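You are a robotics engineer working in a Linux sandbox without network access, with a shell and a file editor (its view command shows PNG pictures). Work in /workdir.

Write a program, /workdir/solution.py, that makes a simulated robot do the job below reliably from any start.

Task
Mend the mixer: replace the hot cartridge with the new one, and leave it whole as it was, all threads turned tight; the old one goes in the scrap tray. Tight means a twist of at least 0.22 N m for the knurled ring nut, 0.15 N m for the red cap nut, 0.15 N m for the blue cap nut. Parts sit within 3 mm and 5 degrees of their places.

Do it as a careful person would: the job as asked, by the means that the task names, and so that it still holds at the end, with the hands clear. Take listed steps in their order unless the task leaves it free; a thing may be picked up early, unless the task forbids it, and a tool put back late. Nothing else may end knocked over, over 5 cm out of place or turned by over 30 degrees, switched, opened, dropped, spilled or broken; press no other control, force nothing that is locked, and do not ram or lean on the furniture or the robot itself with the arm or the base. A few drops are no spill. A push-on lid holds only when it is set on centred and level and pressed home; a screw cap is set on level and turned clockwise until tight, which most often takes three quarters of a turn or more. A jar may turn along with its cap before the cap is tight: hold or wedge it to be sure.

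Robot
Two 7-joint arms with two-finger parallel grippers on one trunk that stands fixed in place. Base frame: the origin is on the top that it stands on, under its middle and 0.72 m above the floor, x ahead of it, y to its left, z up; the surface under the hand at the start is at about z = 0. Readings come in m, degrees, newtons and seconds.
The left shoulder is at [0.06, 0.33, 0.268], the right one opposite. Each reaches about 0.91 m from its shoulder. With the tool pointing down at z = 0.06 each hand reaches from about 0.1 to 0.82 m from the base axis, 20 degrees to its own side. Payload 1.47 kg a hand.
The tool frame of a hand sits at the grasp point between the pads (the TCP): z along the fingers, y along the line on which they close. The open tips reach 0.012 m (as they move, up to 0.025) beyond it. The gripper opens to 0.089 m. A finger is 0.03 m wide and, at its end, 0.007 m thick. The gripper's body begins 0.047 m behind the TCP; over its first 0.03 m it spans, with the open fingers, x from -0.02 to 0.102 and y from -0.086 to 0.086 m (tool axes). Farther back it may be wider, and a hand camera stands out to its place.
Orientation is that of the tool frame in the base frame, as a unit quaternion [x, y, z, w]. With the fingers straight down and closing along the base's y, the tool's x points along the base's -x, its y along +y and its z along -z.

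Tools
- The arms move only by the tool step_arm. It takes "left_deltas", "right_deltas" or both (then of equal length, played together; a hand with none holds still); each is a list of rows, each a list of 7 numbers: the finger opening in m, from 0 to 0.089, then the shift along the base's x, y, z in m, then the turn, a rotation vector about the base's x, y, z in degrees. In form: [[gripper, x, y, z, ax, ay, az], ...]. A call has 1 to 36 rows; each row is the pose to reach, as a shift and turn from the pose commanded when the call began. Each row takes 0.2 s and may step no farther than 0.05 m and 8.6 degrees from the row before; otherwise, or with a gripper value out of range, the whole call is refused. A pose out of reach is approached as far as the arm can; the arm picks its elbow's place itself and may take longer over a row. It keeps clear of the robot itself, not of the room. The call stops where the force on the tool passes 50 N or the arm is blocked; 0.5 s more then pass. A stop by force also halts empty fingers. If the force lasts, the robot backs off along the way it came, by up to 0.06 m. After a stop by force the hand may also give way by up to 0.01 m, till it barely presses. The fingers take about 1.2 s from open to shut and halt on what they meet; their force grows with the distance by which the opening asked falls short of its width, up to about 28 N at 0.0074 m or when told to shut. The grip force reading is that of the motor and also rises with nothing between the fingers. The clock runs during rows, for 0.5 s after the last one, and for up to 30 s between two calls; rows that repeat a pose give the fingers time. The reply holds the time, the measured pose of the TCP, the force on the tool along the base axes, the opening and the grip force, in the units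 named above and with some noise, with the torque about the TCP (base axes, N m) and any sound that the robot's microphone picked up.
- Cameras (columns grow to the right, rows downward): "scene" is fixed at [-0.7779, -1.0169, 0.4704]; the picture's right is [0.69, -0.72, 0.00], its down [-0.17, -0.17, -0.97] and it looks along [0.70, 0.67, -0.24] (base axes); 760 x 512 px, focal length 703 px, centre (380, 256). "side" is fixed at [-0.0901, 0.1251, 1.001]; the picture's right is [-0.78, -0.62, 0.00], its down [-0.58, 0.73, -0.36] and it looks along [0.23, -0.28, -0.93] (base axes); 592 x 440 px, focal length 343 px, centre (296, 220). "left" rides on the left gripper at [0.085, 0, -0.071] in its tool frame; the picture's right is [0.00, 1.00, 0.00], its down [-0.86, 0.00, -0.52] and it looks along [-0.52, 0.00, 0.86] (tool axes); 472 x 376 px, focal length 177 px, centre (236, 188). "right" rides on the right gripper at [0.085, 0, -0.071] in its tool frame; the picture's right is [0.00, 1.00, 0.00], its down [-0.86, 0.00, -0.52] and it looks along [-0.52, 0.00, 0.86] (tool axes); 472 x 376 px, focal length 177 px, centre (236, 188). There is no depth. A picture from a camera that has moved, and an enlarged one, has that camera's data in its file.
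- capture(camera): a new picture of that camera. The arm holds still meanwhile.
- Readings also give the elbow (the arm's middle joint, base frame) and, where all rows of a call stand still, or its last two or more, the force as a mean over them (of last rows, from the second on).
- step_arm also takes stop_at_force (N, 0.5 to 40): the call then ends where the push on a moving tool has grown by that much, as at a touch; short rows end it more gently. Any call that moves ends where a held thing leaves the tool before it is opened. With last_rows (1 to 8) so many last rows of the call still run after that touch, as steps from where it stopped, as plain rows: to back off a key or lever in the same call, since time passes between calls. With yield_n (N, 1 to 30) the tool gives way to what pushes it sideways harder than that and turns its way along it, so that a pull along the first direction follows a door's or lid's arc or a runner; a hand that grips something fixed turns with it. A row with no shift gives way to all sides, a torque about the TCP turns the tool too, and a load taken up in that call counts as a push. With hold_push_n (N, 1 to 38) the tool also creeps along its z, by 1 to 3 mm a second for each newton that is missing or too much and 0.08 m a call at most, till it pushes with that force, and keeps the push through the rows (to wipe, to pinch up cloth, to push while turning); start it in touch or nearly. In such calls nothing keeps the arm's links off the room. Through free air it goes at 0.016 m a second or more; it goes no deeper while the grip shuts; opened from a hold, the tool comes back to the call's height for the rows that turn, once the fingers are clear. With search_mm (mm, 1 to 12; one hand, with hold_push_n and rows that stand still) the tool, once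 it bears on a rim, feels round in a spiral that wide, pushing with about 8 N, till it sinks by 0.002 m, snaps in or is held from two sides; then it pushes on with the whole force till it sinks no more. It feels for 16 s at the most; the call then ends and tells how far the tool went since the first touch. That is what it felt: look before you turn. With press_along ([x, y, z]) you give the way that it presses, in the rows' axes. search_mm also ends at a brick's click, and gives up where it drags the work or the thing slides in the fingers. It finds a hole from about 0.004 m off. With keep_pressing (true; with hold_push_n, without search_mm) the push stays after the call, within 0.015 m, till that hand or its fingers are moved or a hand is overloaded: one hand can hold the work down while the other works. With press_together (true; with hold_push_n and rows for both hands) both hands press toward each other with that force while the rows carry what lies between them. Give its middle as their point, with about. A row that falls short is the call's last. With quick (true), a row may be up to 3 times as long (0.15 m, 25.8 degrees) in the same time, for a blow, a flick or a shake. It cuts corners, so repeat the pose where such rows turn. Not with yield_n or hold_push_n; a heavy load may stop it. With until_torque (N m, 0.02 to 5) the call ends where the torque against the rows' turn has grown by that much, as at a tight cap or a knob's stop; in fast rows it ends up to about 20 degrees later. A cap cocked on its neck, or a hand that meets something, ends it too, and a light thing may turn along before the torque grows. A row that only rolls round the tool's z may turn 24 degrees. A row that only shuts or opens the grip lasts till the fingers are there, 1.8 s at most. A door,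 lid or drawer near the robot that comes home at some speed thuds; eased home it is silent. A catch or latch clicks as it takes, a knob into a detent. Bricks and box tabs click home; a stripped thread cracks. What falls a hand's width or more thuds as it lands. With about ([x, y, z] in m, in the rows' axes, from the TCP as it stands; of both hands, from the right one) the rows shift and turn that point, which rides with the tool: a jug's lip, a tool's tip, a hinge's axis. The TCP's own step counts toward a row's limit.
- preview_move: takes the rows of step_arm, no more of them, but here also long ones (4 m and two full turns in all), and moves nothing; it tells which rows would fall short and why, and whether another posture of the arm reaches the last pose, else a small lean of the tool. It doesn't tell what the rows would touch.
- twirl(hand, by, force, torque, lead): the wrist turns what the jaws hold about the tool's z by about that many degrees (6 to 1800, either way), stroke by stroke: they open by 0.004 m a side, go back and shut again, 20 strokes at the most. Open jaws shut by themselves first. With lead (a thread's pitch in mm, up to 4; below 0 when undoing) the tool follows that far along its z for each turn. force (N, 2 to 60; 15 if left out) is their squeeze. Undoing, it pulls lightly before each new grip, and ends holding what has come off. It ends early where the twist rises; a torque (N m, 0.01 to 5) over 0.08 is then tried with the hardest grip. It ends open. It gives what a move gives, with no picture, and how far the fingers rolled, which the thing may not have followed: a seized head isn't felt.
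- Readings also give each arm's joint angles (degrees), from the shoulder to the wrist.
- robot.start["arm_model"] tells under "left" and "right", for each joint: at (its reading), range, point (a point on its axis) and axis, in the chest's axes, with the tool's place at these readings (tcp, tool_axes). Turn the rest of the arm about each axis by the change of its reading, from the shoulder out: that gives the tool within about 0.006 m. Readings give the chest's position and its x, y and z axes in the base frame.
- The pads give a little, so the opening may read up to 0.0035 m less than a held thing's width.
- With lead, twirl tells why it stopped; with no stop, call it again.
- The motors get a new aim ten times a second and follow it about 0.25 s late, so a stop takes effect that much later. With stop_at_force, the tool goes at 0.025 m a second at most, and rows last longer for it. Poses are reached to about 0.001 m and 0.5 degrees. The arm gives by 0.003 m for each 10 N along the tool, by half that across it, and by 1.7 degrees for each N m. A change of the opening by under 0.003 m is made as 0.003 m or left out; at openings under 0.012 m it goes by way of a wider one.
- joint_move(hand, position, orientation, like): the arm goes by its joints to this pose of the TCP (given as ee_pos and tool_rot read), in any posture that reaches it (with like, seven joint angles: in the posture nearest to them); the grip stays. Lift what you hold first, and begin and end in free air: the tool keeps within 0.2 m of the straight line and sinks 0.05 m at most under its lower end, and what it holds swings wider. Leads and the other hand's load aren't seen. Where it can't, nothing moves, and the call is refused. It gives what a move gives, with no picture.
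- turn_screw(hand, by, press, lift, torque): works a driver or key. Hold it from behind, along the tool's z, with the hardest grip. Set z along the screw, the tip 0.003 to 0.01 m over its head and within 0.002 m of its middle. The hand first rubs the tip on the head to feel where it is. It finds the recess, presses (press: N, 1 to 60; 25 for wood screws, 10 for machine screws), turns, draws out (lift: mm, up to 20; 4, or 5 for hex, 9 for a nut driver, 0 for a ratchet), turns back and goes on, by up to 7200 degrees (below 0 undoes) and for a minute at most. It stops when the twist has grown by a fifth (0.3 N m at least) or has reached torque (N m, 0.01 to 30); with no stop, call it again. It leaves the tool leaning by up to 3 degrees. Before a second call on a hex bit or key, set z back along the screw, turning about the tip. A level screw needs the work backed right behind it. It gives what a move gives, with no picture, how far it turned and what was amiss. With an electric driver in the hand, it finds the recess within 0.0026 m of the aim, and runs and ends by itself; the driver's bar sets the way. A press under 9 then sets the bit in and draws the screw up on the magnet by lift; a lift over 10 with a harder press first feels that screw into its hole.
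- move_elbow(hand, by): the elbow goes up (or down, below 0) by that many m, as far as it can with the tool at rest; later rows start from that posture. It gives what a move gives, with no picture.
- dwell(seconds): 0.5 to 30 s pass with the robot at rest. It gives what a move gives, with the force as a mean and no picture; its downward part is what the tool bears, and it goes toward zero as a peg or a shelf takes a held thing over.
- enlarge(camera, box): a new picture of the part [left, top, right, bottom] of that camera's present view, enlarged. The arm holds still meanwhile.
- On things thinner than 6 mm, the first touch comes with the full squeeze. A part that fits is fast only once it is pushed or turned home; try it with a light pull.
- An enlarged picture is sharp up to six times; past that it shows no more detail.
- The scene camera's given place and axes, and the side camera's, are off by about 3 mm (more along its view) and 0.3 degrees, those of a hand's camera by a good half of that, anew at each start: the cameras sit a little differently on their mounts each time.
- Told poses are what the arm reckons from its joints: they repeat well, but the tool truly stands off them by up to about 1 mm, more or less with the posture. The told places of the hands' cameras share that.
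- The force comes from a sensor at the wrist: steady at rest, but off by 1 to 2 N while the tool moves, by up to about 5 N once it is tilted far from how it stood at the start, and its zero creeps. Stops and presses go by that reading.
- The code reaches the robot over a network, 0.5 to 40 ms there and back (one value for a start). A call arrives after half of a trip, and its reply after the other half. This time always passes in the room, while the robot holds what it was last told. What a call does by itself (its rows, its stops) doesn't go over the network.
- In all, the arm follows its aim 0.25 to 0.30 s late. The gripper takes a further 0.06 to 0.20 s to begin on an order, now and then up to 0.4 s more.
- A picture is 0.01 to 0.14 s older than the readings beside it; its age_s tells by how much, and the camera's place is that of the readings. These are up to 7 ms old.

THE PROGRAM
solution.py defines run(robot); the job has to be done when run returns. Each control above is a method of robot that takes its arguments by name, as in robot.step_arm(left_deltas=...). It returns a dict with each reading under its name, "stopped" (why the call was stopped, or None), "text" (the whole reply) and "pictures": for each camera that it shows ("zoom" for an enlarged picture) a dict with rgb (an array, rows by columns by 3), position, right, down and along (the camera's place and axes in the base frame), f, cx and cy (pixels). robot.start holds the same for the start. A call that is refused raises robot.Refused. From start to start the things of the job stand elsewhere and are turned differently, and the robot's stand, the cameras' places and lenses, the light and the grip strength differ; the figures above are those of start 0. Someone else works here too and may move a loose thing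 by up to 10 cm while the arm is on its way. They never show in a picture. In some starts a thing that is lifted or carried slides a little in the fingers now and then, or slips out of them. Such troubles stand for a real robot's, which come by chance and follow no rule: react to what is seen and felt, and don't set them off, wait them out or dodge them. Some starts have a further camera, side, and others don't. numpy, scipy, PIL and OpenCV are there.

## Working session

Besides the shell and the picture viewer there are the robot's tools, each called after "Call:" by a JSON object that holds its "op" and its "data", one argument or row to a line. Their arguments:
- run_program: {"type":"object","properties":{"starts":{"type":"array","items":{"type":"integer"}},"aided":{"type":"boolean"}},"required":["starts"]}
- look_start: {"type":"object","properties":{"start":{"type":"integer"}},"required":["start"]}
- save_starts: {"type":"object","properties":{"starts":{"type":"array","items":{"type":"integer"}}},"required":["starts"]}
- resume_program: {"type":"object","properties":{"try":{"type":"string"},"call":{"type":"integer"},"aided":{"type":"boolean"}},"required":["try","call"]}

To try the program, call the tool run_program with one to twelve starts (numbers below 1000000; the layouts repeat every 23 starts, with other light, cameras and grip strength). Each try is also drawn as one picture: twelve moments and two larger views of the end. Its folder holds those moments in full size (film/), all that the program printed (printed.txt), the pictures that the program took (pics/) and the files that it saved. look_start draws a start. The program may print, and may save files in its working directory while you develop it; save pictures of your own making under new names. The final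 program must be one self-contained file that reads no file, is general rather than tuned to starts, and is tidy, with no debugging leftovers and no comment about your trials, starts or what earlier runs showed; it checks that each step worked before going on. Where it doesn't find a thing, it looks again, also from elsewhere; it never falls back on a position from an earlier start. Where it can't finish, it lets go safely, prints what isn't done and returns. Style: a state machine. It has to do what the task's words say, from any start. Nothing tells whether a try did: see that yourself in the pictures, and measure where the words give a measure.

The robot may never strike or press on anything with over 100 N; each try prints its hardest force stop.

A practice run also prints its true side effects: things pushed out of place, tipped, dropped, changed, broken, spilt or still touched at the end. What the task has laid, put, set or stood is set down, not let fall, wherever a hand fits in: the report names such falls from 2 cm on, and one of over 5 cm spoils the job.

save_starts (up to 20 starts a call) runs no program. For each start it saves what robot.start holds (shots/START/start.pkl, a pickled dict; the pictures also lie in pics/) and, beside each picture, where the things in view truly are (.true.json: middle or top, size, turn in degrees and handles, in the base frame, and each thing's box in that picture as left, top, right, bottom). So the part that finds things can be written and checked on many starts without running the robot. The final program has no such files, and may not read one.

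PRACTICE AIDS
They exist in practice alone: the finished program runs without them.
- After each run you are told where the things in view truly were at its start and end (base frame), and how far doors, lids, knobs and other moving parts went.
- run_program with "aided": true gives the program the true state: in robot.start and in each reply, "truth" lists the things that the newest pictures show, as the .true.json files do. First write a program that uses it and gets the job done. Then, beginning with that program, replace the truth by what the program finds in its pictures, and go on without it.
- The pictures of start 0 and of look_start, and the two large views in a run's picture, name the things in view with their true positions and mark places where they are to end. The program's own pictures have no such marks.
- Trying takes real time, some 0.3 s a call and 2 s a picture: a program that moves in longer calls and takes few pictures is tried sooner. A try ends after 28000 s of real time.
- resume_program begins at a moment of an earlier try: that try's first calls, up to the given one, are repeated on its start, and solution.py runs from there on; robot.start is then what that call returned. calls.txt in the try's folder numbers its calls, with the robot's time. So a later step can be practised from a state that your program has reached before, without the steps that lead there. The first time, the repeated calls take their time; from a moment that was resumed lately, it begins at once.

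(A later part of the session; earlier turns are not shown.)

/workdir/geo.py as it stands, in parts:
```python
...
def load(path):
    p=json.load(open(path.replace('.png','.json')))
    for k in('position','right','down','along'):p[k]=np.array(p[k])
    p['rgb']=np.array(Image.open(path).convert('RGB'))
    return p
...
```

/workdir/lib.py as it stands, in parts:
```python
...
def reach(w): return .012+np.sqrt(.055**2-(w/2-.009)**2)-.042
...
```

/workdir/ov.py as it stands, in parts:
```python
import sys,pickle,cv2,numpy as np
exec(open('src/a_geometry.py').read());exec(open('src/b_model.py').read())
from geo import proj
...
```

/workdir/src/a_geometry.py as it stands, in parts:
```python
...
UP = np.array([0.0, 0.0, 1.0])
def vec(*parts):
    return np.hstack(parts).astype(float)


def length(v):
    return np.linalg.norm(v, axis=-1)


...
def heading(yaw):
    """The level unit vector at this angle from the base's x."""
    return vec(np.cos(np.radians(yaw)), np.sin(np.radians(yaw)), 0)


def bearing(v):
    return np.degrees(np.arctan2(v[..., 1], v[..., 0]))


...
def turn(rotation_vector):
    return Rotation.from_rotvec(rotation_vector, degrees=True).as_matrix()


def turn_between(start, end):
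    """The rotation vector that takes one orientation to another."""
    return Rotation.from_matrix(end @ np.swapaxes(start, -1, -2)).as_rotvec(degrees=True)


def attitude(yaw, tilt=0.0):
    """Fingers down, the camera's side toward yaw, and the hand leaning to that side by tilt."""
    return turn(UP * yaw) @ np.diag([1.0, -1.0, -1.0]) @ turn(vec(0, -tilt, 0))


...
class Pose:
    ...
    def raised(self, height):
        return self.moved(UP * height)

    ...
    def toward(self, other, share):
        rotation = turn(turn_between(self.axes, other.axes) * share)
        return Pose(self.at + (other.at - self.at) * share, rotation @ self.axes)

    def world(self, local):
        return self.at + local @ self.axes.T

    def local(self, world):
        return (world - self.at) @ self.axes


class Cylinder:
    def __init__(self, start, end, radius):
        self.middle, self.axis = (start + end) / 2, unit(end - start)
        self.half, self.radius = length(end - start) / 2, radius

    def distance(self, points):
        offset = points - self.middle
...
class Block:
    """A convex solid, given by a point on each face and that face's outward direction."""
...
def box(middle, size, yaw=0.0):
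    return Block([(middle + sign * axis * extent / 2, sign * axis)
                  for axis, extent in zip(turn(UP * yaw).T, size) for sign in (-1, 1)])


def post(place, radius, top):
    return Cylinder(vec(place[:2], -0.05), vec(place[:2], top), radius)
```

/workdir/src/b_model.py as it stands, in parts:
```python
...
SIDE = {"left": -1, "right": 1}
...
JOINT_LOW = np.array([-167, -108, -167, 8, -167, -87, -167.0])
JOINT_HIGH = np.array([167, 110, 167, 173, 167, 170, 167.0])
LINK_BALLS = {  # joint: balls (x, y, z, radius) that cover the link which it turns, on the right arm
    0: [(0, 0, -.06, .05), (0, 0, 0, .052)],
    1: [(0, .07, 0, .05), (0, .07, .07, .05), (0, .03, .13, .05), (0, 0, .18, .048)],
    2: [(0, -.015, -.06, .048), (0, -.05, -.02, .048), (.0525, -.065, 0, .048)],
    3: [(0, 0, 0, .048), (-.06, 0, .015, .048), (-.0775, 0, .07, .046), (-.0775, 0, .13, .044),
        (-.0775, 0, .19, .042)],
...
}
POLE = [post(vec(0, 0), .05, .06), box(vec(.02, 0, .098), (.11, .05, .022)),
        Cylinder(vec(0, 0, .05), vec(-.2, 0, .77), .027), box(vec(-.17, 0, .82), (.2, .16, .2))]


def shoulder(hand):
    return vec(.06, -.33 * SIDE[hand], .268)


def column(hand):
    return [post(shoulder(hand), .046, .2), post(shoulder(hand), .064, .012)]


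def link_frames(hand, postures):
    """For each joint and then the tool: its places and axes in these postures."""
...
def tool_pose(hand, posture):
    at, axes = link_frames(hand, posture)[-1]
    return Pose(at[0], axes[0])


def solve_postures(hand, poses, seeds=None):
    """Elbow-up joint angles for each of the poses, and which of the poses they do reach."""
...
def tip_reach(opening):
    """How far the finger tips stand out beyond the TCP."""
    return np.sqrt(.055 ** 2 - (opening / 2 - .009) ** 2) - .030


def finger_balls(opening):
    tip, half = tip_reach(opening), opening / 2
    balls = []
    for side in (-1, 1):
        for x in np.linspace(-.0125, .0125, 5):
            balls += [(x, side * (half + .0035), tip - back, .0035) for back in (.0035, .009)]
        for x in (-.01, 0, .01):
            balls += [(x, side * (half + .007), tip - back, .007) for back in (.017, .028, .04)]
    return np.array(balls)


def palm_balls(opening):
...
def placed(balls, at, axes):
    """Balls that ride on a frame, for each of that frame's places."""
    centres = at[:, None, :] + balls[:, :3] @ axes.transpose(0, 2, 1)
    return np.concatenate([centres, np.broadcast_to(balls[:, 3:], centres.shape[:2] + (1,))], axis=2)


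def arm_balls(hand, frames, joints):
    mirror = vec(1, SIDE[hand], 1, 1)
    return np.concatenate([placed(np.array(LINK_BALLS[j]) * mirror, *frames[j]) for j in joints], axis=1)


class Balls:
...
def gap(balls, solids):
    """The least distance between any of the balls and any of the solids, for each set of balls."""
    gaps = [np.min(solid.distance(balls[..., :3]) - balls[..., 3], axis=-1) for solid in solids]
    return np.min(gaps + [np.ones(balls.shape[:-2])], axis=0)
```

```bash
cd /workdir && python3 - <<'E'
s=open('src/b_model.py').read()
s=s.replace('''POLE = [post(vec(0, 0), .05, .06), box(vec(.02, 0, .098), (.11, .05, .022)),
        Cylinder(vec(0, 0, .05), vec(-.2, 0, .77), .027), box(vec(-.17, 0, .82), (.2, .16, .2))]
''','''POLE = [Cylinder(vec(0, 0, .05), vec(-.2, 0, .77), .027), box(vec(-.17, 0, .82), (.2, .16, .2))]
FEET = [post(vec(0, 0), .052, .06), box(vec(-.018, 0, .098), (.186, .052, .022)),
        post(vec(.06, .33), .064, .012), post(vec(.06, -.33), .064, .012)]
''')
s=s.replace('''def column(hand):
    return [post(shoulder(hand), .046, .2), post(shoulder(hand), .064, .012)]
''','''def column(hand):
    return post(shoulder(hand), .046, .2)
''')
s=s.replace('''def finger_balls(opening):''','''def grip_pose(point, yaw, tilt, width, shift=0.0):
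    """The pose in which the edge of the finger tips, shift from its middle, lies at the point."""
    axes = attitude(yaw, tilt)
    return Pose(point - axes @ vec(shift, 0, tip_reach(width)), axes)


def finger_balls(opening):''')
open('src/b_model.py','w').write(s)
s=open('src/a_geometry.py').read()
s=s.replace('''        return (world - self.at) @ self.axes
''','''        return (world - self.at) @ self.axes

    def carrying(self, other):
        """The pose of something that has the other pose in this frame."""
        return Pose(self.world(other.at), self.axes @ other.axes)

    def inverse(self):
        return Pose(-self.at @ self.axes, self.axes.T)
''')
open('src/a_geometry.py','w').write(s)
E
cat > src/c_arm.py <<'E'
# ------------------------------------------------------------------------------ the arms' moves

WIDE_OPEN = 0.089
MAX_ROWS = 36
ROW_TURN, ROW_ROLL = 8.4, 20.0
FINGER_ROOM, PALM_ROOM, LINK_ROOM, BODY_ROOM = .001, .005, .02, .016
TRAVEL_ROOM = .018


class Setback(Exception):
    """A step has not gone as it should."""


class Slipped(Setback):
    """What the hand held has left it."""


@dataclass(frozen=True)
class Load:
    part: "Part"
    pose: Pose      # of the part, in the tool's frame
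    width: float    # where the fingers hold it


class Rig:
    """The robot, its newest readings, and the solids that stand in its way, by name."""

    def __init__(self, robot):
        self.robot, self.reading = robot, robot.start
        self.solids = {"table": [Block([(vec(0, 0, 0), UP)])], "robot's feet": FEET}
        self.arms = {hand: Arm(self, hand) for hand in SIDE}
        self.dice = np.random.default_rng(0)

    def call(self, control, **arguments):
        try:
            return getattr(self.robot, control)(**arguments)
        except self.robot.Refused as refusal:
            raise Setback(f"{control} was refused: {refusal}") from refusal

    def move(self, control, **arguments):
        self.reading = self.call(control, **arguments)
        return self.reading["stopped"]


class Arm:
    def __init__(self, rig, hand):
        self.rig, self.hand = rig, hand
        self.grip = WIDE_OPEN
        self.load = None

    def read(self, name):
        return np.array(self.rig.reading[f"{self.hand}_{name}"], float)

    @property
    def pose(self):
        return Pose(self.read("ee_pos"), Rotation.from_quat(self.read("tool_rot")).as_matrix())

    @property
    def posture(self):
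        return self.read("joint angles")

    @property
    def opening(self):
        return float(np.clip(self.read("opening"), 0, WIDE_OPEN))

    @property
    def force(self):
        return self.read("ft_force")

    @property
    def other(self):
        return self.rig.arms["left" if self.hand == "right" else "right"]

    def twist(self, about):
        """The torque on the tool about the upright line through a point."""
        return self.read("moment")[2] + np.cross(self.pose.at - about, self.force)[2]

    def balls(self):
        frames = link_frames(self.hand, self.posture)
        tool = np.vstack([finger_balls(self.opening), palm_balls(self.opening)])
        return np.vstack([arm_balls(self.hand, frames, LINK_BALLS)[0], placed(tool, *frames[-1])[0][::3]])

    # Planning

    def slack(self, postures, opening, ignore=(), room=0.0):
        """How much more room than it needs the arm has in each posture: below 0 it is too near."""
        frames = link_frames(self.hand, postures)
        tips = finger_balls(opening)
        if self.load and room:
            tips = np.vstack([tips, self.load.part.balls(self.load.pose)])
        fingers, palm = placed(tips, *frames[-1]), placed(palm_balls(opening), *frames[-1])
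        links = arm_balls(self.hand, frames, (2, 3, 4, 5))
        whole = np.concatenate([fingers[:, ::3], palm, links], axis=1)
        things = [s for name, solids in self.rig.solids.items() if name not in ignore for s in solids]
        body = POLE + [column("left"), column("right"), Balls(self.other.balls())]
        own = arm_balls(self.hand, frames, (0, 1))
        outer = np.concatenate([palm, links[:, -8:]], axis=1)
        folded = length(outer[:, :, None, :3] - own[:, None, :, :3]) - outer[:, :, None, 3] - own[:, None, :, 3]
        return np.min([gap(fingers, things) - max(FINGER_ROOM, room), gap(palm, things) - max(PALM_ROOM, room),
                       gap(links, things) - LINK_ROOM, gap(whole, body) - BODY_ROOM - room / 2,
                       folded.min(axis=(1, 2)) - BODY_ROOM], axis=0)

    def slack_at(self, poses, opening, ignore=(), room=0.0):
        """The same for poses of the tool; far below 0 where a pose is out of reach."""
        postures, reached = solve_postures(self.hand, poses)
        slack = np.full(len(poses), -1.0)
        if reached.any():
            slack[reached] = self.slack(postures[reached], opening, ignore, room)
        return slack

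    def route(self, goal, direct):
        """Postures that lead to the goal with the whole arm and its load clear of everything."""
        start = self.posture
        least = min(0, *self.slack(np.array([start, goal]), self.opening, room=TRAVEL_ROOM)) - .002

        def clear(a, b):
            steps = np.linspace(a, b, int(np.abs(a - b).max() / 2.5) + 2)
            return self.slack(steps, self.opening, room=TRAVEL_ROOM).min() >= least

        if direct and clear(start, goal):
            return [goal]
        from_start, from_goal = [], []
        for spread in (8, 14, 20, 30, 45):
            shares = self.rig.dice.uniform(0, 1, (150, 1))
            vias = start + (goal - start) * shares + self.rig.dice.normal(0, spread, (150, 7))
            vias = np.clip(vias, JOINT_LOW, JOINT_HIGH)
            vias = vias[self.slack(vias, self.opening, room=2 * TRAVEL_ROOM) >= 0]
            for via in sorted(vias, key=lambda v: length(v - start) + length(v - goal))[:15]:
                out, back = clear(start, via), clear(via, goal)
                if out and back:
                    return [via, goal]
                for other in (from_goal if out else from_start if back else [])[-4:]:
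                    if clear(via, other):
                        return [via, other, goal] if out else [other, via, goal]
                if out or back:
                    (from_start if out else from_goal).append(via)
        raise Setback(f"the {self.hand} arm finds no clear way")

    def legs(self, start, end):
        """The way between two postures, cut into legs along which the tool goes nearly straight."""
        track = link_frames(self.hand, np.linspace(start, end, 13))[-1][0]
        bow = length(track - np.linspace(track[0], track[-1], 13)).max()
        sag = min(track[0, 2], track[-1, 2]) - track[:, 2].min()
        if bow < .12 and sag < .025 and np.abs(end - start).max() < 150:
            return [end]
        middle = (start + end) / 2
        return self.legs(start, middle) + self.legs(middle, end)

    # Moving

    def move(self, control, **arguments):
        stopped = self.rig.move(control, **arguments)
        if self.load and ("left the tool" in (stopped or "") or not self.holds(self.load.width)):
            raise Slipped(f"the {self.load.part.name} slipped from the fingers")
        return stopped

    def holds(self, width):
        return width - min(.0045, width / 2) < self.opening < width + .003

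    def take_posture(self, goal):
        for attempt in range(4):
            try:
                for via in self.route(goal, direct=attempt == 0):
                    for posture in self.legs(self.posture, via):
                        pose = tool_pose(self.hand, posture)
                        stopped = self.move("joint_move", hand=self.hand, position=pose.at.tolist(),
                                            orientation=Rotation.from_matrix(pose.axes).as_quat().tolist(),
                                            like=posture.tolist())
                        if stopped:
                            raise Setback(stopped)
                return
            except Slipped:
                raise
            except Setback:
                if attempt == 3:
                    raise

    def travel(self, pose):
        """Goes through free air to a pose."""
        postures, reached = solve_postures(self.hand, [pose])
        if not reached[0]:
            raise Setback(f"the {self.hand} arm does not reach there")
        self.take_posture(postures[0])

    def rows(self, steps, about=None):
        """The rows of step_arm for steps of (pose, opening)."""
        start = self.pose
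        point = start.local(start.at if about is None else about)
        return [vec(opening, pose.world(point) - start.world(point), turn_between(start.axes, pose.axes)).tolist()
                for pose, opening in steps]

    def play(self, steps, about=None, **options):
        """Runs through the steps in one call. Tells why it stopped, or None."""
        options[f"{self.hand}_deltas"] = self.rows(steps, about)
        if about is not None:
            options["about"] = (about - self.pose.at).tolist()
        self.grip = steps[-1][1]
        return self.move("step_arm", **options)

    def line(self, start, end, stride):
        count = max(length(end.at - start.at) / stride, length(turn_between(start.axes, end.axes)) / ROW_TURN)
        count = max(1, int(np.ceil(count)))
        return [start.toward(end, (k + 1) / count) for k in range(count)]

    def glide(self, pose, stride=.025, **options):
        """Goes straight to a pose, stride a row. Tells why it stopped, or None."""
        poses = self.line(self.pose, pose, stride)
        for first in range(0, len(poses), MAX_ROWS):
            stopped = self.play([(p, self.grip) for p in poses[first:first + MAX_ROWS]], **options)
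            if stopped:
                return stopped
        return None

    def settle(self, pose):
        """Goes straight to a pose in free air, and corrects what is left of the way."""
        for _ in range(3):
            if self.glide(pose):
                raise Setback("the hand met something on its way")
            if length(self.pose.at - pose.at) < .0008:
                return

    def set_grip(self, opening):
        self.grip = opening
        self.move("step_arm", **{f"{self.hand}_deltas": [[opening, 0, 0, 0, 0, 0, 0]]})

    def let_go(self, opening):
        self.load = None
        self.set_grip(opening)


E
cat > src/d_parts.py <<'E'
# ------------------------------------------------------------------------ the mixer and its parts


@dataclass(eq=False)
class Part:
    """A round part. Its own frame lies in the middle of its foot, with z along its axis."""
    name: str
    radius: float
    height: float
    seat: float             # the height of its foot when it is in place on the valve
    hold: float             # how far above its foot the finger tips take it
    width: float            # its width there
    tight: float = 0.0      # the twist that its thread needs, in N m
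    rod: float = 0.0        # how far a rod stands out from its axis, along its x
    pose: Pose = None       # where it was last seen or put

    def balls(self, pose):
        inset = min(self.radius, self.height / 2)
        count = int(np.ceil((self.height - 2 * inset) / self.radius)) + 1
        balls = [(0, 0, z, self.radius + .002) for z in np.linspace(inset, self.height - inset, count)]
        balls += [(x, 0, self.height / 2, .005) for x in np.arange(self.rod, self.radius, -.008)]
        balls = np.array(balls)
        return np.column_stack([pose.world(balls[:, :3]), balls[:, 3]])

    def solids(self):
        solids = [Cylinder(self.pose.at, self.pose.world(UP * self.height), self.radius + .002)]
        if self.rod:
            solids.append(Cylinder(*self.pose.world(np.array([[0, 0, .009], [self.rod, 0, .009]])), .006))
        return solids


def standing(foot, yaw=0.0):
    return Pose(foot, turn(UP * yaw))


def make_parts():
    return (Part("red cap nut", .012, .016, .098, .0065, .024, tight=.15),
            Part("lever", .014, .018, .080, .008, .028, rod=.058),
            Part("shroud", .023, .036, .044, .016, .046),
            Part("ring nut", .019, .026, .045, .009, .038, tight=.22),
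            Part("old cartridge", .01, .078, .030, .051, .008),
            Part("new cartridge", .01, .078, .030, .051, .008))


VALVE_SPACING = .15
CAP_TOP, STEM_TOP, NECK_TOP, FLANGE_TOP, PLATE_TOP = .114, .108, .059, .044, .008


def mixer_solids(mixer):
    """The fixed bulk of the mixer. Its frame lies under the hot valve, with -y toward the cold one."""
    middle, cold = -VALVE_SPACING / 2, mixer.world(vec(0, -VALVE_SPACING, 0))
    spout = mixer.world(np.array([[0, 0, .028], [.13, 0, .028], [.168, -.04, .028], [.168, -.1, .028],
                                  [.14, -.128, .028], [.088, -.128, .028]]) + vec(0, middle, 0))
    return [box(mixer.world(vec(0, middle, 0)), (.134, .274, 2 * PLATE_TOP), bearing(mixer.axes[:, 0])),
            post(mixer.at, .024, FLANGE_TOP), post(cold, .024, .08), post(cold, .0145, CAP_TOP),
            Cylinder(cold + UP * .089, cold + mixer.axes @ vec(-.058, 0, .089), .004),
            Cylinder(mixer.at + UP * .028, cold + UP * .028, .012),
            Cylinder(spout[0], spout[0] + mixer.axes[:, 0] * .055, .015),
            *(Cylinder(a, b, .011) for a, b in zip(spout, spout[1:]))]


def bench_limits(mixer):
    """Bounds that keep the arms over the bench and off the walls round it."""
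    middle = mixer.world(vec(0, -VALVE_SPACING / 2, 0))
    return [Block([(middle + mixer.axes @ edge, -(mixer.axes @ edge))])
            for edge in (vec(.6, 0, 0), vec(0, .71, 0), vec(0, -.9, 0))]


LEAFLET_WIDTH, LEAFLET_DEPTH, LEAFLET_HEIGHT = .42, .193, .265


def leaflet_solid(foot, spare=.008):
    """The leaflet's stand. The frame lies in the middle of its lower edge, with x toward its back."""
    side, top = LEAFLET_WIDTH / 2 + spare, LEAFLET_HEIGHT + spare
    faces = [(vec(-spare, 0, 0), vec(-LEAFLET_HEIGHT, 0, .18)), (vec(LEAFLET_DEPTH + spare, 0, 0), vec(1, 0, 0)),
             (vec(0, side, 0), vec(0, 1, 0)), (vec(0, -side, 0), vec(0, -1, 0)), (UP * top, UP)]
    return Block([(foot.world(point), foot.axes @ normal) for point, normal in faces])


E
cat > off.py <<'E'
import pickle,json,glob,time,sys
np=__import__('numpy');np.set_printoptions(precision=4,suppress=True,linewidth=200)
for f in sorted(glob.glob('src/[a-d]_*.py')): exec(open(f).read())
class Fake:
    class Refused(Exception): pass
    def __init__(s,k): s.start=pickle.load(open(f'shots/{k}/start.pkl','rb'))
def things(k):
    T={}
    for f in glob.glob(f'shots/{k}/pics/*.true.json'):
        for t in json.load(open(f))['things']: T[t['name']]=t
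    return T
def rig_for(k):
    rig=Rig(Fake(k));T=things(k)
    mixer=standing(vec(T['red cap nut']['centre'][:2],0))
    rig.solids['mixer']=mixer_solids(mixer);rig.solids['walls']=bench_limits(mixer)
    L=T['leaflet'];yaw=L['yaw']+90
    rig.solids['leaflet']=[leaflet_solid(standing(vec(L['centre'][:2],0)-heading(yaw)*.0965,yaw))]
    return rig,mixer,T
E
cat > t1.py <<'E'
exec(open('off.py').read())
for k,ql in((7,[-145,10,0,100,0,70,150]),(0,[-20,-30,0,110,0,100,0])):
    rig,mixer,T=rig_for(k);rig.reading['left_joint angles']=ql
    a=rig.arms['right'];print('layout',k,'left slack',rig.arms['left'].slack(ql,.089),tool_pose('left',ql).at)
    yaws=np.arange(-180,180,5)
    for p in make_parts()[:5]:
        for tilt in(0,10,15,20,25,30):
            t=time.time()
            s=np.min([a.slack_at([grip_pose(mixer.at+UP*(p.seat+p.hold+dz),y,tilt,p.width) for y in yaws],p.width+.008) for dz in(0,.03)],axis=0)
            print(f'{p.name:14}',f'{tilt:2}',''.join('.' if x<-.5 else '-' if x<0 else str(min(9,int(x*1000))) for x in s),round(time.time()-t,2))
    print(' '*17,''.join(f'{y:<6}' for y in range(-180,180,30)))
E
python3 t1.py
```

```text
layout 7 left slack [0.1629] [-0.3716  0.6322  0.2561]
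red cap nut     0 ------------------------------------------------------------------------ 0.15
red cap nut    10 -------00----------0---------00----------------------------------------- 0.14
red cap nut    15 ------26655556678999987665555562---------------------------------------- 0.09
red cap nut    20 -----2799999999999999999999999983--------------------------------------- 0.09
red cap nut    25 ----279999999999999999999999999983-------------------------------------- 0.09
red cap nut    30 ---27999999999999999999999999999982------------------------------------- 0.09
lever           0 ------------------------------------------------------------------------ 0.09
lever          10 --------10--------01--------010----------------------------------------- 0.11
lever          15 ------25776677889999998877667762---------------------------------------- 0.1
lever          20 -----3899999999999999999999999984--------------------------------------- 0.1
lever          25 ----499999999999999999999999999994-------------------------------------- 0.11
lever          30 ---499999999999930-0399999999999994------------------------------------- 0.1
shroud          0 ------------------------------------------------------------------------ 0.1
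shroud         10 -------110--------00--------011----------------------------------------- 0.09
shroud         15 ------17766667789999998776666771---------------------------------------- 0.09
shroud         20 -----169999999993---3999999999871--------------------------------------- 0.09
shroud         25 ----069999999994-----4999999999861-------------------------------------- 0.09
shroud         30 ----499999999730-----2999999999885-------------------------------------- 0.09
ring nut        0 ------------------------------------------------------------------------ 0.09
ring nut       10 -------210--------01--------012----------------------------------------- 0.09
ring nut       15 ------37766667777656777776666773---------------------------------------- 0.09
ring nut       20 -----366666666660---0666666666663--------------------------------------- 0.09
ring nut       25 ----255555555553-----3555555555553-------------------------------------- 0.09
ring nut       30 ---144444444440------24444444444442------------------------------------- 0.09
old cartridge   0 ------------------------------------------------------------------------ 0.1
old cartridge  10 -------010-------0110-------010----------------------------------------- 0.09
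old cartridge  15 -----0367767778899999988777677630--------------------------------------- 0.09
old cartridge  20 ----158999999999999999999999999952-------------------------------------- 0.09
old cartridge  25 ---36999999999999545999999999999973------------------------------------- 0.09
old cartridge  30 --37999999999996-----699999999999983------------------------------------ 0.09
                  -180  -150  -120  -90   -60   -30   0     30    60    90    120   150   
layout 0 left slack [0.0327] [0.3408 0.4322 0.4368]
red cap nut     0 9999999999999999999999999999999999999999999999999999999999970---------07 0.12
red cap nut    10 9999999999999999....9999999999999999999999999999999999999990-----------3 0.09
red cap nut    15 99999999999999997...-----6999999999999999999999999999999997------------3 0.1
red cap nut    20 79999999993..............--49999999999999999999999999999997------------1 0.08
red cap nut    25 -47878999..................-2999999999999999999999998788652------------- 0.08
red cap nut    30 --344579....................-9999999999999998889999754441--------------- 0.08
lever           0 888888888899999999999999999888888888888888888899999999999993-----------6 0.09
lever          10 7777777999999.99....--2799999977777777777777777799999999995------------3 0.09
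lever          15 6666678999999-.........----89997666666666666666667899999994------------3 0.09
lever          20 5555656793................--0998655555555555555555666799983------------- 0.09
lever          25 -2432346....................-79975444444444444444443224521-------------- 0.08
lever          30 -----036.....................-9986322222222222222221---0---------------- 0.08
shroud          0 ------------03699999999999641-------------------03699999993------------- 0.08
shroud         10 ----------036999....-------7752--------------------0489997-------------- 0.09
shroud         15 -----------...............---853---------------------26776-------------- 0.09
shroud         20 --------....................--9630-------------------------------------- 0.09
shroud         25 -------......................-89730------------------------------------- 0.09
shroud         30 -------......................-699740------------------------------------ 0.08
ring nut        0 -----------1358999999999997530-----------------135899999991------------- 0.1
ring nut       10 ---------0258888....-------28530------------------02566666-------------- 0.09
ring nut       15 ---------1................---4520-------------------022222-------------- 0.08
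ring nut       20 --------....................--642--------------------------------------- 0.08
ring nut       25 -------......................-5552-------------------------------------- 0.08
ring nut       30 -------......................-444430------------------------------------ 0.08
old cartridge   0 999999999999999999999999999999999999899999999999999999999991-----------6 0.09
old cartridge  10 9999999999999999....----59999999999998877788999999999999993------------3 0.09
old cartridge  15 888899999999-...........---09999988888766666778888999999992------------3 0.09
old cartridge  20 477899999-.................--999987777655444455677779998762------------- 0.08
old cartridge  25 -0369999....................--999965555433222233455556431--------------- 0.08
old cartridge  30 ---3799......................-9999743333211000001233331----------------- 0.08
                  -180  -150  -120  -90   -60   -30   0     30    60    90    120   150   
```

```bash
cd /workdir && for d in runs/008_start0 runs/008_start2; do echo == $d; grep -v '^go' $d/printed.txt | cut -c1-260 | head -50; done; sed -n '/^def run/,$p' runs/008_start0/solution.py; grep -v '^go\|^rel' runs/009_start7/printed.txt | cut -c1-200 | head -40
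```

```text
== runs/008_start0
joint_move REFUSED it found no way there; nothing moved
0.035 0.125 0 -180:36ok -165:36ok -150:36ok -135:36ok -120:16B -105:28B -90:36ok
0.035 0.125 5 -180:36ok -165:36ok -150:36ok -135:36ok -120:20B -105:36ok -90:36ok
0.035 0.125 10 -180:36ok -165:36ok -150:36ok -135:16B -120:20B -105:36ok -90:36ok
0.035 0.125 15 -180:36ok -165:36ok -150:36ok -135:12B -120:24B -105:36ok -90:-64B
0.035 0.125 20 -180:36ok -165:36ok -150:36ok -135:12B -120:-64J -105:-64J -90:-64B
0.035 0.125 30 -180:20B -165:32B -150:4B -135:-64J -120:-64J -105:-64B -90:-64B
0.06 0.075 0 -180:36ok -165:36ok -150:12B -135:0B -120:8B -105:20B -90:28B
0.06 0.075 5 -180:36ok -165:36ok -150:12B -135:0B -120:12B -105:20B -90:28B
0.06 0.075 10 -180:36ok -165:36ok -150:0B -135:4B -120:-64J -105:-64J -90:-64B
0.06 0.075 15 -180:36ok -165:20B -150:-4B -135:-64J -120:-64J -105:-64J -90:-64B
0.06 0.075 20 -180:28B -165:16B -150:-4B -135:-64J -120:-64J -105:-64J -90:-64B
0.06 0.075 30 -180:12B -165:-12B -150:-64J -135:-64J -120:-64J -105:-64J -90:-64B
joint_move REFUSED it found no way there; nothing moved
0.035 0.125 0 15:36ok 0:36ok -15:36ok -30:36ok -45:36ok -60:36ok -75:36ok -90:36ok
0.035 0.125 5 15:36ok 0:36ok -15:36ok -30:36ok -45:36ok -60:36ok -75:36ok -90:36ok
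0.035 0.125 10 15:36ok 0:36ok -15:36ok -30:36ok -45:36ok -60:36ok -75:-64B -90:-64B
0.035 0.125 15 15:36ok 0:36ok -15:36ok -30:36ok -45:36ok -60:-64B -75:-64B -90:-64B
0.035 0.125 20 15:36ok 0:36ok -15:36ok -30:36ok -45:36ok -60:-64B -75:-64B -90:-64B
0.035 0.125 30 15:36ok 0:36ok -15:36ok -30:36ok -45:-64B -60:-64B -75:-64B -90:-64B
0.06 0.075 0 15:36ok 0:36ok -15:36ok -30:36ok -45:36ok -60:36ok -75:36ok -90:32B
0.06 0.075 5 15:36ok 0:36ok -15:36ok -30:36ok -45:36ok -60:-64J -75:-64B -90:-64B
0.06 0.075 10 15:36ok 0:36ok -15:36ok -30:36ok -45:36ok -60:-64J -75:-64B -90:-64B
0.06 0.075 15 15:36ok 0:36ok -15:36ok -30:36ok -45:-64J -60:-64J -75:-64B -90:-64B
0.06 0.075 20 15:36ok 0:36ok -15:36ok -30:36ok -45:-64J -60:-64J -75:-64B -90:-64B
0.06 0.075 30 15:36ok 0:36ok -15:36ok -30:-64B -45:-64J -60:-64B -75:-64B -90:-64B
== runs/008_start2
0.035 0.125 0 -180:-48A -165:-44A -150:-24B -135:-16A -120:-20A -105:-24A -90:-20A
0.035 0.125 5 -180:-48A -165:-40A -150:-24B -135:-8A -120:-12A -105:-16A -90:-12A
0.035 0.125 10 -180:-44A -165:-36A -150:-20B -135:-8B -120:-8A -105:-8A -90:-4A
0.035 0.125 15 -180:-44A -165:-28B -150:-16B -135:-8B -120:0A -105:4A -90:4A
0.035 0.125 20 -180:-44A -165:-28B -150:-16B -135:-8B -120:0B -105:12A -90:16A
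0.035 0.125 30 -180:-36B -165:-24B -150:-12B -135:-8B -120:0B -105:12B -90:28B
0.06 0.075 0 -180:-44B -165:-44B -150:-36B -135:-12A -120:-16A -105:-16B -90:-16B
0.06 0.075 5 -180:-48B -165:-44B -150:-28B -135:-12B -120:-8A -105:-8B -90:-8B
0.06 0.075 10 -180:-48B -165:-40B -150:-24B -135:-12B -120:-4B -105:0B -90:0B
0.06 0.075 15 -180:-48B -165:-40B -150:-20B -135:-12B -120:-4B -105:8B -90:8B
0.06 0.075 20 -180:-48B -165:-36B -150:-16B -135:-12B -120:-4B -105:8B -90:20B
0.06 0.075 30 -180:-44B -165:-28B -150:-16B -135:-12B -120:-4B -105:4B -90:20B
0.035 0.125 0 15:-44A 0:-48A -15:-44A -30:-24A -45:-12A -60:-24A -75:-24A -90:-24A
0.035 0.125 5 15:-44A 0:-48A -15:-40A -30:-16A -45:-8A -60:-16A -75:-16A -90:-12A
0.035 0.125 10 15:-48A 0:-48A -15:-36A -30:-12A -45:-4A -60:-8A -75:-4A -90:-4A
0.035 0.125 15 15:-48A 0:-44A -15:-32A -30:-8B -45:0A -60:0A -75:4A -90:8A
0.035 0.125 20 15:-52A 0:-44A -15:-24A -30:-8B -45:0B -60:12A -75:16A -90:16A
0.035 0.125 30 15:-52A 0:-40A -15:-12B -30:-8B -45:0B -60:12B -75:28B -90:28B
0.06 0.075 0 15:-44B 0:-44B -15:-36B -30:-20B -45:-12A -60:-16B -75:-16B -90:-16B
0.06 0.075 5 15:-48B 0:-44B -15:-32B -30:-16B -45:-8B -60:-8B -75:-8B -90:-8B
0.06 0.075 10 15:-48B 0:-44B -15:-32B -30:-16B -45:-8B -60:0B -75:0B -90:0B
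0.06 0.075 15 15:-48B 0:-40B -15:-28B -30:-16B -45:-8B -60:0B -75:8B -90:8B
0.06 0.075 20 15:-48B 0:-40B -15:-20B -30:-16B -45:-8B -60:0B -75:16A -90:20B
0.06 0.075 30 15:-48B 0:-36B -15:-20B -30:-16B -45:-12B -60:0B -75:16B -90:16B
def run(robot):
    x=X(robot)
    lift_all(x)
    h='right'
    V=[t['centre'] for t in robot.start['truth'] if t['name']=='red cap nut'][0]
    if V[1]>0:
        x.goq('left',[-145,-30,0,130,0,80,150],3)
        x.goq('left',[-145,10,0,100,0,70,150],1)
    for ys in ((-135,-180,-165,-150,-135,-120,-105,-90),(-45,15,0,-15,-30,-45,-60,-75,-90)):
        x.goq(h,best_ik(h,[.22,-.05,.35],hand(ys[0])))
        x.goq(h,best_ik(h,[.13,V[1]-.09,.22],hand(ys[0])))
        for g,z in ((.035,.125),(.06,.075)):
          for tilt in (0,5,10,15,20,30):
            o=[]
            for yaw in ys[1:]:
              yy=np.arange(-.06,.04,.004)
              k,w=scan(x,h,[[.065,V[1]+y,z] for y in yy],hand(yaw,tilt),g)
              o.append(f'{yaw}:{-64+4*k}{short(w)}')
            print(g,z,tilt,*o)
-70.64804764563199
[0.2802, -0.1002, 0.1996] [0.578, 0.816, -0.001, -0.002] 0.0887
[0.2805, -0.1002, 0.2004] [0.578, 0.816, -0.001, -0.002] 0.0235
[0.2802, -0.0993, 0.1999] [0.986, 0.165, 0.0, -0.001] 0.0235
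0.032 0.125 10 -15:-16B -30:-4A -45:-4A -60:-8A -75:-8A -90:-4A
0.032 0.125 15 -15:-16A -30:4A -45:0A -60:0A -75:4A -90:4A
0.032 0.125 20 -15:-12B -30:8A -45:8A -60:12A -75:16A -90:16A
0.032 0.125 25 -15:-8B -30:8A -45:8B -60:12B -75:20B -90:16B
0.032 0.125 30 -15:-4B -30:8B -45:8B -60:12B -75:16B -90:16B
0.05 0.075 10 -15:-20B -30:-4B -45:0B -60:-4B -75:0B -90:0B
0.05 0.075 15 -15:-20B -30:0B -45:0B -60:4B -75:8B -90:8B
0.05 0.075 20 -15:-16B -30:0B -45:0B -60:4B -75:12B -90:16B
0.05 0.075 25 -15:-12B -30:0B -45:0B -60:4B -75:8B -90:12B
0.05 0.075 30 -15:-8B -30:0B -45:0B -60:0B -75:8B -90:12B
```

```bash
cd /workdir && cat > dev.py <<'E'
import time as _time
np.set_printoptions(precision=4,suppress=True,linewidth=200)
LOG=[True]
_call=Rig.call
def _logged(self,control,**k):
    t=_time.time()
    self.n=getattr(self,'n',0)+1
    r=_call(self,control,**k)
    if LOG[0] and control in('step_arm','joint_move','dwell','twirl'):
        h=k.get('hand') or ('left' if 'left_deltas' in k else 'right')
        rows=k.get(h+'_deltas',[])
        opt={a:b for a,b in k.items() if a in('stop_at_force','until_torque','hold_push_n','search_mm')}
        ex=[l for l in r['text'].split('\n') if not l.startswith(('left','right','time','chest','stopped'))]
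        print(f"  #{self.n} {control[:5]}{len(rows) or ''} {h[0]} t={r['time']} p={r[h+'_ee_pos']} F={r[h+'_ft_force']} Mz={r[h+'_moment'][2]} o={r[h+'_opening']} g={r[h+'_finger_force']} q={[round(x) for x in r[h+'_joint angles']]} {opt or ''} {r['stopped'] or ''} {ex or ''}")
    return r
Rig.call=_logged
def truth_of(rig,cam='right'):
    return rig.call('capture',camera=cam)['truth']
def show_truth(rig,cam='right'):
    for t in truth_of(rig,cam):
        if 'centre' in t and t['name'] not in('leaflet','scrap tray'): print('   T',t['name'],t['centre'],t['yaw'],t['tilt'])
def truth_setup(rig):
    T={t['name']:t for t in rig.robot.start.get('truth') or truth_of(rig)}
    if 'red cap nut' not in T or 'leaflet' not in T: T.update({t['name']:t for t in truth_of(rig,'scene')+truth_of(rig,'side')})
    b=T['blue cap nut']['centre']
    mixer=standing(vec(b[0],b[1]+.15,0))
    rig.solids['mixer']=mixer_solids(mixer);rig.solids['walls']=bench_limits(mixer)
    rig.solids['stack']=[post(mixer.at,.024,.08),post(mixer.at,.015,.118)]
    L=T['leaflet'];yaw=L['yaw']+90
    rig.solids['leaflet']=[leaflet_solid(standing(vec(L['centre'][:2],0)-heading(yaw)*.0965,yaw))]
    rig.solids['tray']=[box(mixer.at+vec(.17,-.375,0),(.104,.134,.064))]
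    if 'new cartridge' in T: rig.solids['new']=[post(vec(T['new cartridge']['centre']),.012,.08)]
    return mixer,T
def zoom_at(rig,cam,X,rad):
    p=rig.call('capture',camera=cam)['pictures'][cam]
    d=np.array(X)-p['position'];z=d@p['along']
    u,v=p['cx']+p['f']*d@p['right']/z, p['cy']+p['f']*d@p['down']/z
    H,W=p['rgb'].shape[:2];k=rad*p['f']/z
    return rig.call('enlarge',camera=cam,box=[max(0,int(u-k*1.3)),max(0,int(v-k)),min(W,int(u+k*1.3)),min(H,int(v+k))])
E
cat > e2.py <<'E'
def arc(a,V,z,w,y0,y1,tilt,g,step=8.4):
    n=int(np.ceil(abs(y1-y0)/step))
    return [(grip_pose(V+UP*z,y,tilt,w),g) for y in np.linspace(y0,y1,n+1)[1:]]
def stroke(a,V,z,w,y0,y1,tilt):
    P=lambda y:grip_pose(V+UP*z,y,tilt,w)
    return [(P(y0),w+.008),(P(y0),0)]+arc(a,V,z,w,y0,y1,tilt,0)+[(P(y1),0),(P(y1),w+.008)]+arc(a,V,z,w,y1,y0,tilt,w+.008)
def pull(a,w):
    a.set_grip(0);p=a.pose;f=a.force[2]
    st=a.glide(p.raised(.006),.002,stop_at_force=6)
    print('PULL',st,a.pose.at[2]-p.at[2],a.force[2]-f)
    return not st and a.force[2]-f>-2.5
def run(robot):
    rig=Rig(robot);mixer,T=truth_setup(rig);V=mixer.at;a=rig.arms['right'];l=a.other
    for m in (a,l): m.glide(Pose(vec(m.pose.at[:2],.40),m.pose.axes))
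    l.take_posture(vec(-145,10,0,100,0,70,l.posture[6]))
    cap=make_parts()[0];w=cap.width;z=.1045;tilt=15
    a.set_grip(w+.014)
    a.travel(grip_pose(V+UP*.16,-65,tilt,w))
    V=V+vec(.0015,-.002,0)
    st=[(grip_pose(V+UP*zz,-65,tilt,w),a.grip) for zz in(.13,z)]+arc(a,V,z,w,-65,-10,tilt,a.grip,5)
    r=rig.call('preview_move',right_deltas=a.rows(st));print(r.keys(),r['text'])
    st=[(grip_pose(V+UP*zz,-65,tilt,w),a.grip) for zz in(.13,z)]+arc(a,V,z,w,-65,-125,tilt,a.grip,5)
    r=rig.call('preview_move',right_deltas=a.rows(st));print(r['text'])
    r=rig.call('preview_move',right_deltas=a.rows(st[:4]));print(r['text'])
    for y in(-65,-95,-35,-95,-35):
        g=grip_pose(V+UP*z,y,tilt,w);a.settle(g);p0=a.pose;f0=a.force
        a.set_grip(0);rig.move('dwell',seconds=.5);n=g.axes[:,1]
        d=(a.pose.at-g.at)@n
        print('CENTRE',y,'meas',d,'from p0',(a.pose.at-p0.at)@n,'F',(a.force-f0)@n,'true',(mixer.at-V)@n,'o',a.opening)
        a.set_grip(w+.012)
    V=mixer.at
    a.settle(grip_pose(V+UP*z,-95,tilt,w))
    for k in range(16):
        a.play(stroke(a,V,z,w,-95,-35,tilt),about=V+UP*z)
        if k%4==3: show_truth(rig)
    for k in range(6):
        if pull(a,w): break
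        a.set_grip(w+.008);a.settle(grip_pose(V+UP*z,-95,tilt,w))
        a.play(stroke(a,V,z,w,-95,-35,tilt),about=V+UP*z)
    show_truth(rig)
E
cat > mk.sh <<'E'
#!/bin/bash
cd /workdir; cat src/[a-d]_*.py dev.py "$@" > solution.py
E
chmod +x mk.sh; ./mk.sh e2.py
```

```text
(no output)
```

Call:
{"op": "run_program", "data": {
  "starts": [2],
  "aided": true
}}

```text
start 2: the program crashed; ended at 15 s after 13 calls; force stops 0; side effects: none; picture: runs/016_start2/film.png
truly, at the start (base frame, m): new cartridge middle [0.223, 0.264, 0.039], turned -115.0 degrees; chrome shroud middle [0.065, 0.225, 0.062], turned -90.0 degrees; tap lever middle [0.043, 0.225, 0.089], turned -90.0 degrees; chrome shroud middle [0.065, 0.075, 0.062], turned -90.0 degrees; tap lever middle [0.043, 0.075, 0.089], turned -90.0 degrees; red cap nut middle [0.065, 0.225, 0.106], turned -90.0 degrees; blue cap nut middle [0.065, 0.075, 0.106], turned -90.0 degrees; scrap top [0.235, -0.15, 0.004], turned -90.0 degrees; leaflet middle [0.38, 0.167, 0.133], turned -88.0 degrees; scrap tray middle [0.235, -0.15, 0.015], turned -90.0 degrees
truly, at the end (base frame, m): new cartridge middle [0.223, 0.264, 0.039], turned -115.0 degrees; chrome shroud middle [0.065, 0.225, 0.062], turned -90.0 degrees; tap lever middle [0.043, 0.225, 0.089], turned -90.0 degrees; chrome shroud middle [0.065, 0.075, 0.062], turned -90.0 degrees; tap lever middle [0.043, 0.075, 0.089], turned -90.0 degrees; red cap nut middle [0.065, 0.225, 0.106], turned -90.0 degrees; blue cap nut middle [0.065, 0.075, 0.106], turned -90.0 degrees; scrap top [0.235, -0.15, 0.004], turned -90.0 degrees; leaflet middle [0.38, 0.167, 0.133], turned -88.0 degrees
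109, 4, 83, 139]   
  #4 joint l t=5.4 p=[-0.3732, 0.631, 0.2557] F=[0.1, -0.1, -0.4] Mz=0.0 o=0.0888 g=0.0 q=[-140, 10, -6, 100, 1, 70, 137]   
  #5 step_1 r t=7.0 p=[0.3185, 0.0279, 0.3995] F=[0.0, 0.1, -0.2] Mz=0.0 o=0.0376 g=0.1 q=[50, -6, 4, 95, 0, 91, -126]   
  #6 joint r t=10.5 p=[0.2139, 0.1615, 0.2907] F=[0.3, -0.2, -0.1] Mz=0.02 o=0.0376 g=0.1 q=[54, 2, 16, 106, 5, 66, 10]   
  #8 joint r t=12.7 p=[0.1879, 0.2166, 0.2471] F=[0.1, 0.2, -0.5] Mz=0.01 o=0.0376 g=0.1 q=[67, 6, 8, 112, 8, 46, 77]   
  #10 joint r t=14.1 p=[0.1966, 0.2101, 0.302] F=[0.3, 0.1, -0.2] Mz=0.03 o=0.0376 g=0.2 q=[66, -2, 7, 115, 12, 44, 104]   
  #12 joint r t=15.1 p=[0.1858, 0.2133, 0.2741] F=[0.6, 0.0, -0.2] Mz=0.03 o=0.0376 g=0.1 q=[67, 1, 9, 116, 6, 42, 106]   
Traceback (most recent call last):
  File "solution.py", line 302, in call
    return getattr(self.robot, control)(**arguments)
           ~~~~~~~~~~~~~~~~~~~~~~~~~~~~^^^^^^^^^^^^^
Refused: it found no way there; nothing moved

The above exception was the direct cause of the following exception:

Traceback (most recent call last):
  File "solution.py", line 632, in run
    a.travel(grip_pose(V+UP*.16,-65,tilt,w))
    ~~~~~~~~^^^^^^^^^^^^^^^^^^^^^^^^^^^^^^^^
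  File "solution.py", line 449, in travel
    self.take_posture(postures[0])
    ~~~~~~~~~~~~~~~~~^^^^^^^^^^^^^
  File "solution.py", line 432, in take_posture
    stopped = self.move("joint_move", hand=self.hand, position=pose.at.tolist(),
  File "solution.py", line 418, in move
    stopped = self.rig.move(control, **arguments)
  File "solution.py", line 307, in move
    self.reading = self.call(control, **arguments)
                   ~~~~~~~~~^^^^^^^^^^^^^^^^^^^^^^
  File "solution.py", line 583, in _logged
    r=_call(self,control,**k)
  File "solution.py", line 304, in call
    raise Setback(f"{control} was refused: {refusal}") from refusal
<run_path>.Setback: joint_move was refused: it found no way there; nothing moved
```

```bash
cd /workdir && python3 - <<'E'
s=open('src/c_arm.py').read()
a=s.index('    def take_posture');b=s.index('    def travel')
s=s[:a]+'''    def take_posture(self, goal):
        """Goes through free air to a posture, or at least to the pose that the tool has in it."""
        for _ in range(6):
            way = []
            for via in self.route(goal):
                way += self.legs(way[-1] if way else self.posture, via)
            while way:
                posture = way.pop(0)
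                if not self.swing(posture):
                    if np.abs(posture - self.posture).max() > 40:
                        way[:0] = [(self.posture + posture) / 2, posture]
                        continue
                    self.trace(posture)
                if way and np.abs(posture - self.posture).max() > 20:
                    break
            else:
                return
        raise Setback(f"the {self.hand} arm does not get through")

    def swing(self, posture):
        """Moves the joints straight to a posture. Near its own body the robot declines to."""
        pose = tool_pose(self.hand, posture)
        try:
            stopped = self.move("joint_move", hand=self.hand, position=pose.at.tolist(), like=posture.tolist(),
                                orientation=Rotation.from_matrix(pose.axes).as_quat().tolist())
        except Declined:
            return False
        if stopped:
            raise Setback(stopped)
        return True

    def trace(self, posture):
        """Takes the tool along the way that it would go if the joints went straight to a posture."""
        poses = [self.pose]
        for step in np.linspace(self.posture, posture, 4)[1:]:
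            poses += self.line(poses[-1], tool_pose(self.hand, step), .035)
        stopped = self.play([(pose, self.grip) for pose in poses[1:]])
        if stopped:
            raise Setback(stopped)

'''+s[b:]
s=s.replace("def route(self, goal, direct):","def route(self, goal):").replace("if direct and clear(start, goal):","if clear(start, goal):")
s=s.replace('''class Slipped(Setback):''','''class Declined(Setback):
    """The robot has refused a call."""


class Slipped(Setback):''').replace('raise Setback(f"{control} was refused','raise Declined(f"{control} was refused')
open('src/c_arm.py','w').write(s)
E
./mk.sh e2.py
```

```text
(no output)
```

Call:
{"op": "run_program", "data": {
  "starts": [2],
  "aided": true
}}

```text
start 2: the program crashed; ended at 49 s after 49 calls; force stops 0; side effects: none; picture: runs/017_start2/film.png
truly, at the start (base frame, m): new cartridge middle [0.223, 0.264, 0.039], turned -115.0 degrees; chrome shroud middle [0.065, 0.225, 0.062], turned -90.0 degrees; tap lever middle [0.043, 0.225, 0.089], turned -90.0 degrees; chrome shroud middle [0.065, 0.075, 0.062], turned -90.0 degrees; tap lever middle [0.043, 0.075, 0.089], turned -90.0 degrees; red cap nut middle [0.065, 0.225, 0.106], turned -90.0 degrees; blue cap nut middle [0.065, 0.075, 0.106], turned -90.0 degrees; scrap top [0.235, -0.15, 0.004], turned -90.0 degrees; leaflet middle [0.38, 0.167, 0.133], turned -88.0 degrees; scrap tray middle [0.235, -0.15, 0.015], turned -90.0 degrees
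truly, at the end (base frame, m): new cartridge middle [0.223, 0.264, 0.039], turned -115.0 degrees; chrome shroud middle [0.065, 0.225, 0.062], turned -90.0 degrees; tap lever middle [0.043, 0.225, 0.089], turned -90.0 degrees; chrome shroud middle [0.065, 0.075, 0.062], turned -90.0 degrees; tap lever middle [0.043, 0.075, 0.089], turned -90.0 degrees; red cap nut middle [0.065, 0.225, 0.106], turned -90.0 degrees; blue cap nut middle [0.065, 0.075, 0.106], turned -90.0 degrees; scrap top [0.235, -0.15, 0.004], turned -90.0 degrees; leaflet middle [0.38, 0.167, 0.133], turned -88.0 degrees; scrap tray middle [0.235, -0.15, 0.015], turned -90.0 degrees
.2173, 0.1884] F=[0.3, 0.0, -0.3] Mz=0.02 o=0.036 g=0.1 q=[75, 9, 11, 118, 8, 41, 140]   
  #43 step_1 r t=44.5 p=[0.0752, 0.2173, 0.1884] F=[0.1, -0.1, -0.4] Mz=0.01 o=0.0 g=22.9 q=[75, 9, 11, 118, 8, 41, 140]   
  #44 dwell r t=45.5 p=[0.0753, 0.2173, 0.1884] F=[0.2, -0.1, -0.3] Mz=0.01 o=0.0 g=22.5 q=[75, 9, 11, 118, 8, 41, 140]   
CENTRE -35 meas -0.0003783059874419722 from p0 -5.7357643635106245e-05 F 0.13927284806400378 true -0.0007779394340514154 o 0.0
  #45 step_1 r t=46.9 p=[0.0753, 0.2173, 0.1884] F=[0.0, -0.1, -0.2] Mz=0.01 o=0.036 g=0.0 q=[75, 9, 11, 118, 8, 41, 140]   
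  #46 step_5 r t=47.6 p=[0.0752, 0.2173, 0.1883] F=[0.0, 0.0, -0.2] Mz=0.01 o=0.036 g=0.0 q=[75, 9, 11, 118, 8, 41, 140]   
  #47 step_5 r t=48.4 p=[0.0753, 0.2173, 0.1883] F=[0.1, 0.0, -0.3] Mz=0.01 o=0.036 g=0.0 q=[75, 9, 11, 118, 8, 41, 140]   
  #48 step_5 r t=49.2 p=[0.0752, 0.2173, 0.1883] F=[0.3, -0.1, -0.3] Mz=0.02 o=0.036 g=0.1 q=[75, 9, 11, 118, 8, 41, 140]   
Traceback (most recent call last):
  File "solution.py", line 306, in call
    return getattr(self.robot, control)(**arguments)
           ~~~~~~~~~~~~~~~~~~~~~~~~~~~~^^^^^^^^^^^^^
Refused: row 1 steps farther than a row can; nothing moved

The above exception was the direct cause of the following exception:

Traceback (most recent call last):
  File "solution.py", line 674, in run
    a.play(stroke(a,V,z,w,-95,-35,tilt),about=V+UP*z)
    ~~~~~~^^^^^^^^^^^^^^^^^^^^^^^^^^^^^^^^^^^^^^^^^^^
  File "solution.py", line 490, in play
    return self.move("step_arm", **options)
           ~~~~~~~~~^^^^^^^^^^^^^^^^^^^^^^^
  File "solution.py", line 422, in move
    stopped = self.rig.move(control, **arguments)
  File "solution.py", line 311, in move
    self.reading = self.call(control, **arguments)
                   ~~~~~~~~~^^^^^^^^^^^^^^^^^^^^^^
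  File "solution.py", line 609, in _logged
    r=_call(self,control,**k)
  File "solution.py", line 308, in call
    raise Declined(f"{control} was refused: {refusal}") from refusal
<run_path>.Declined: step_arm was refused: row 1 steps farther than a row can; nothing moved
```

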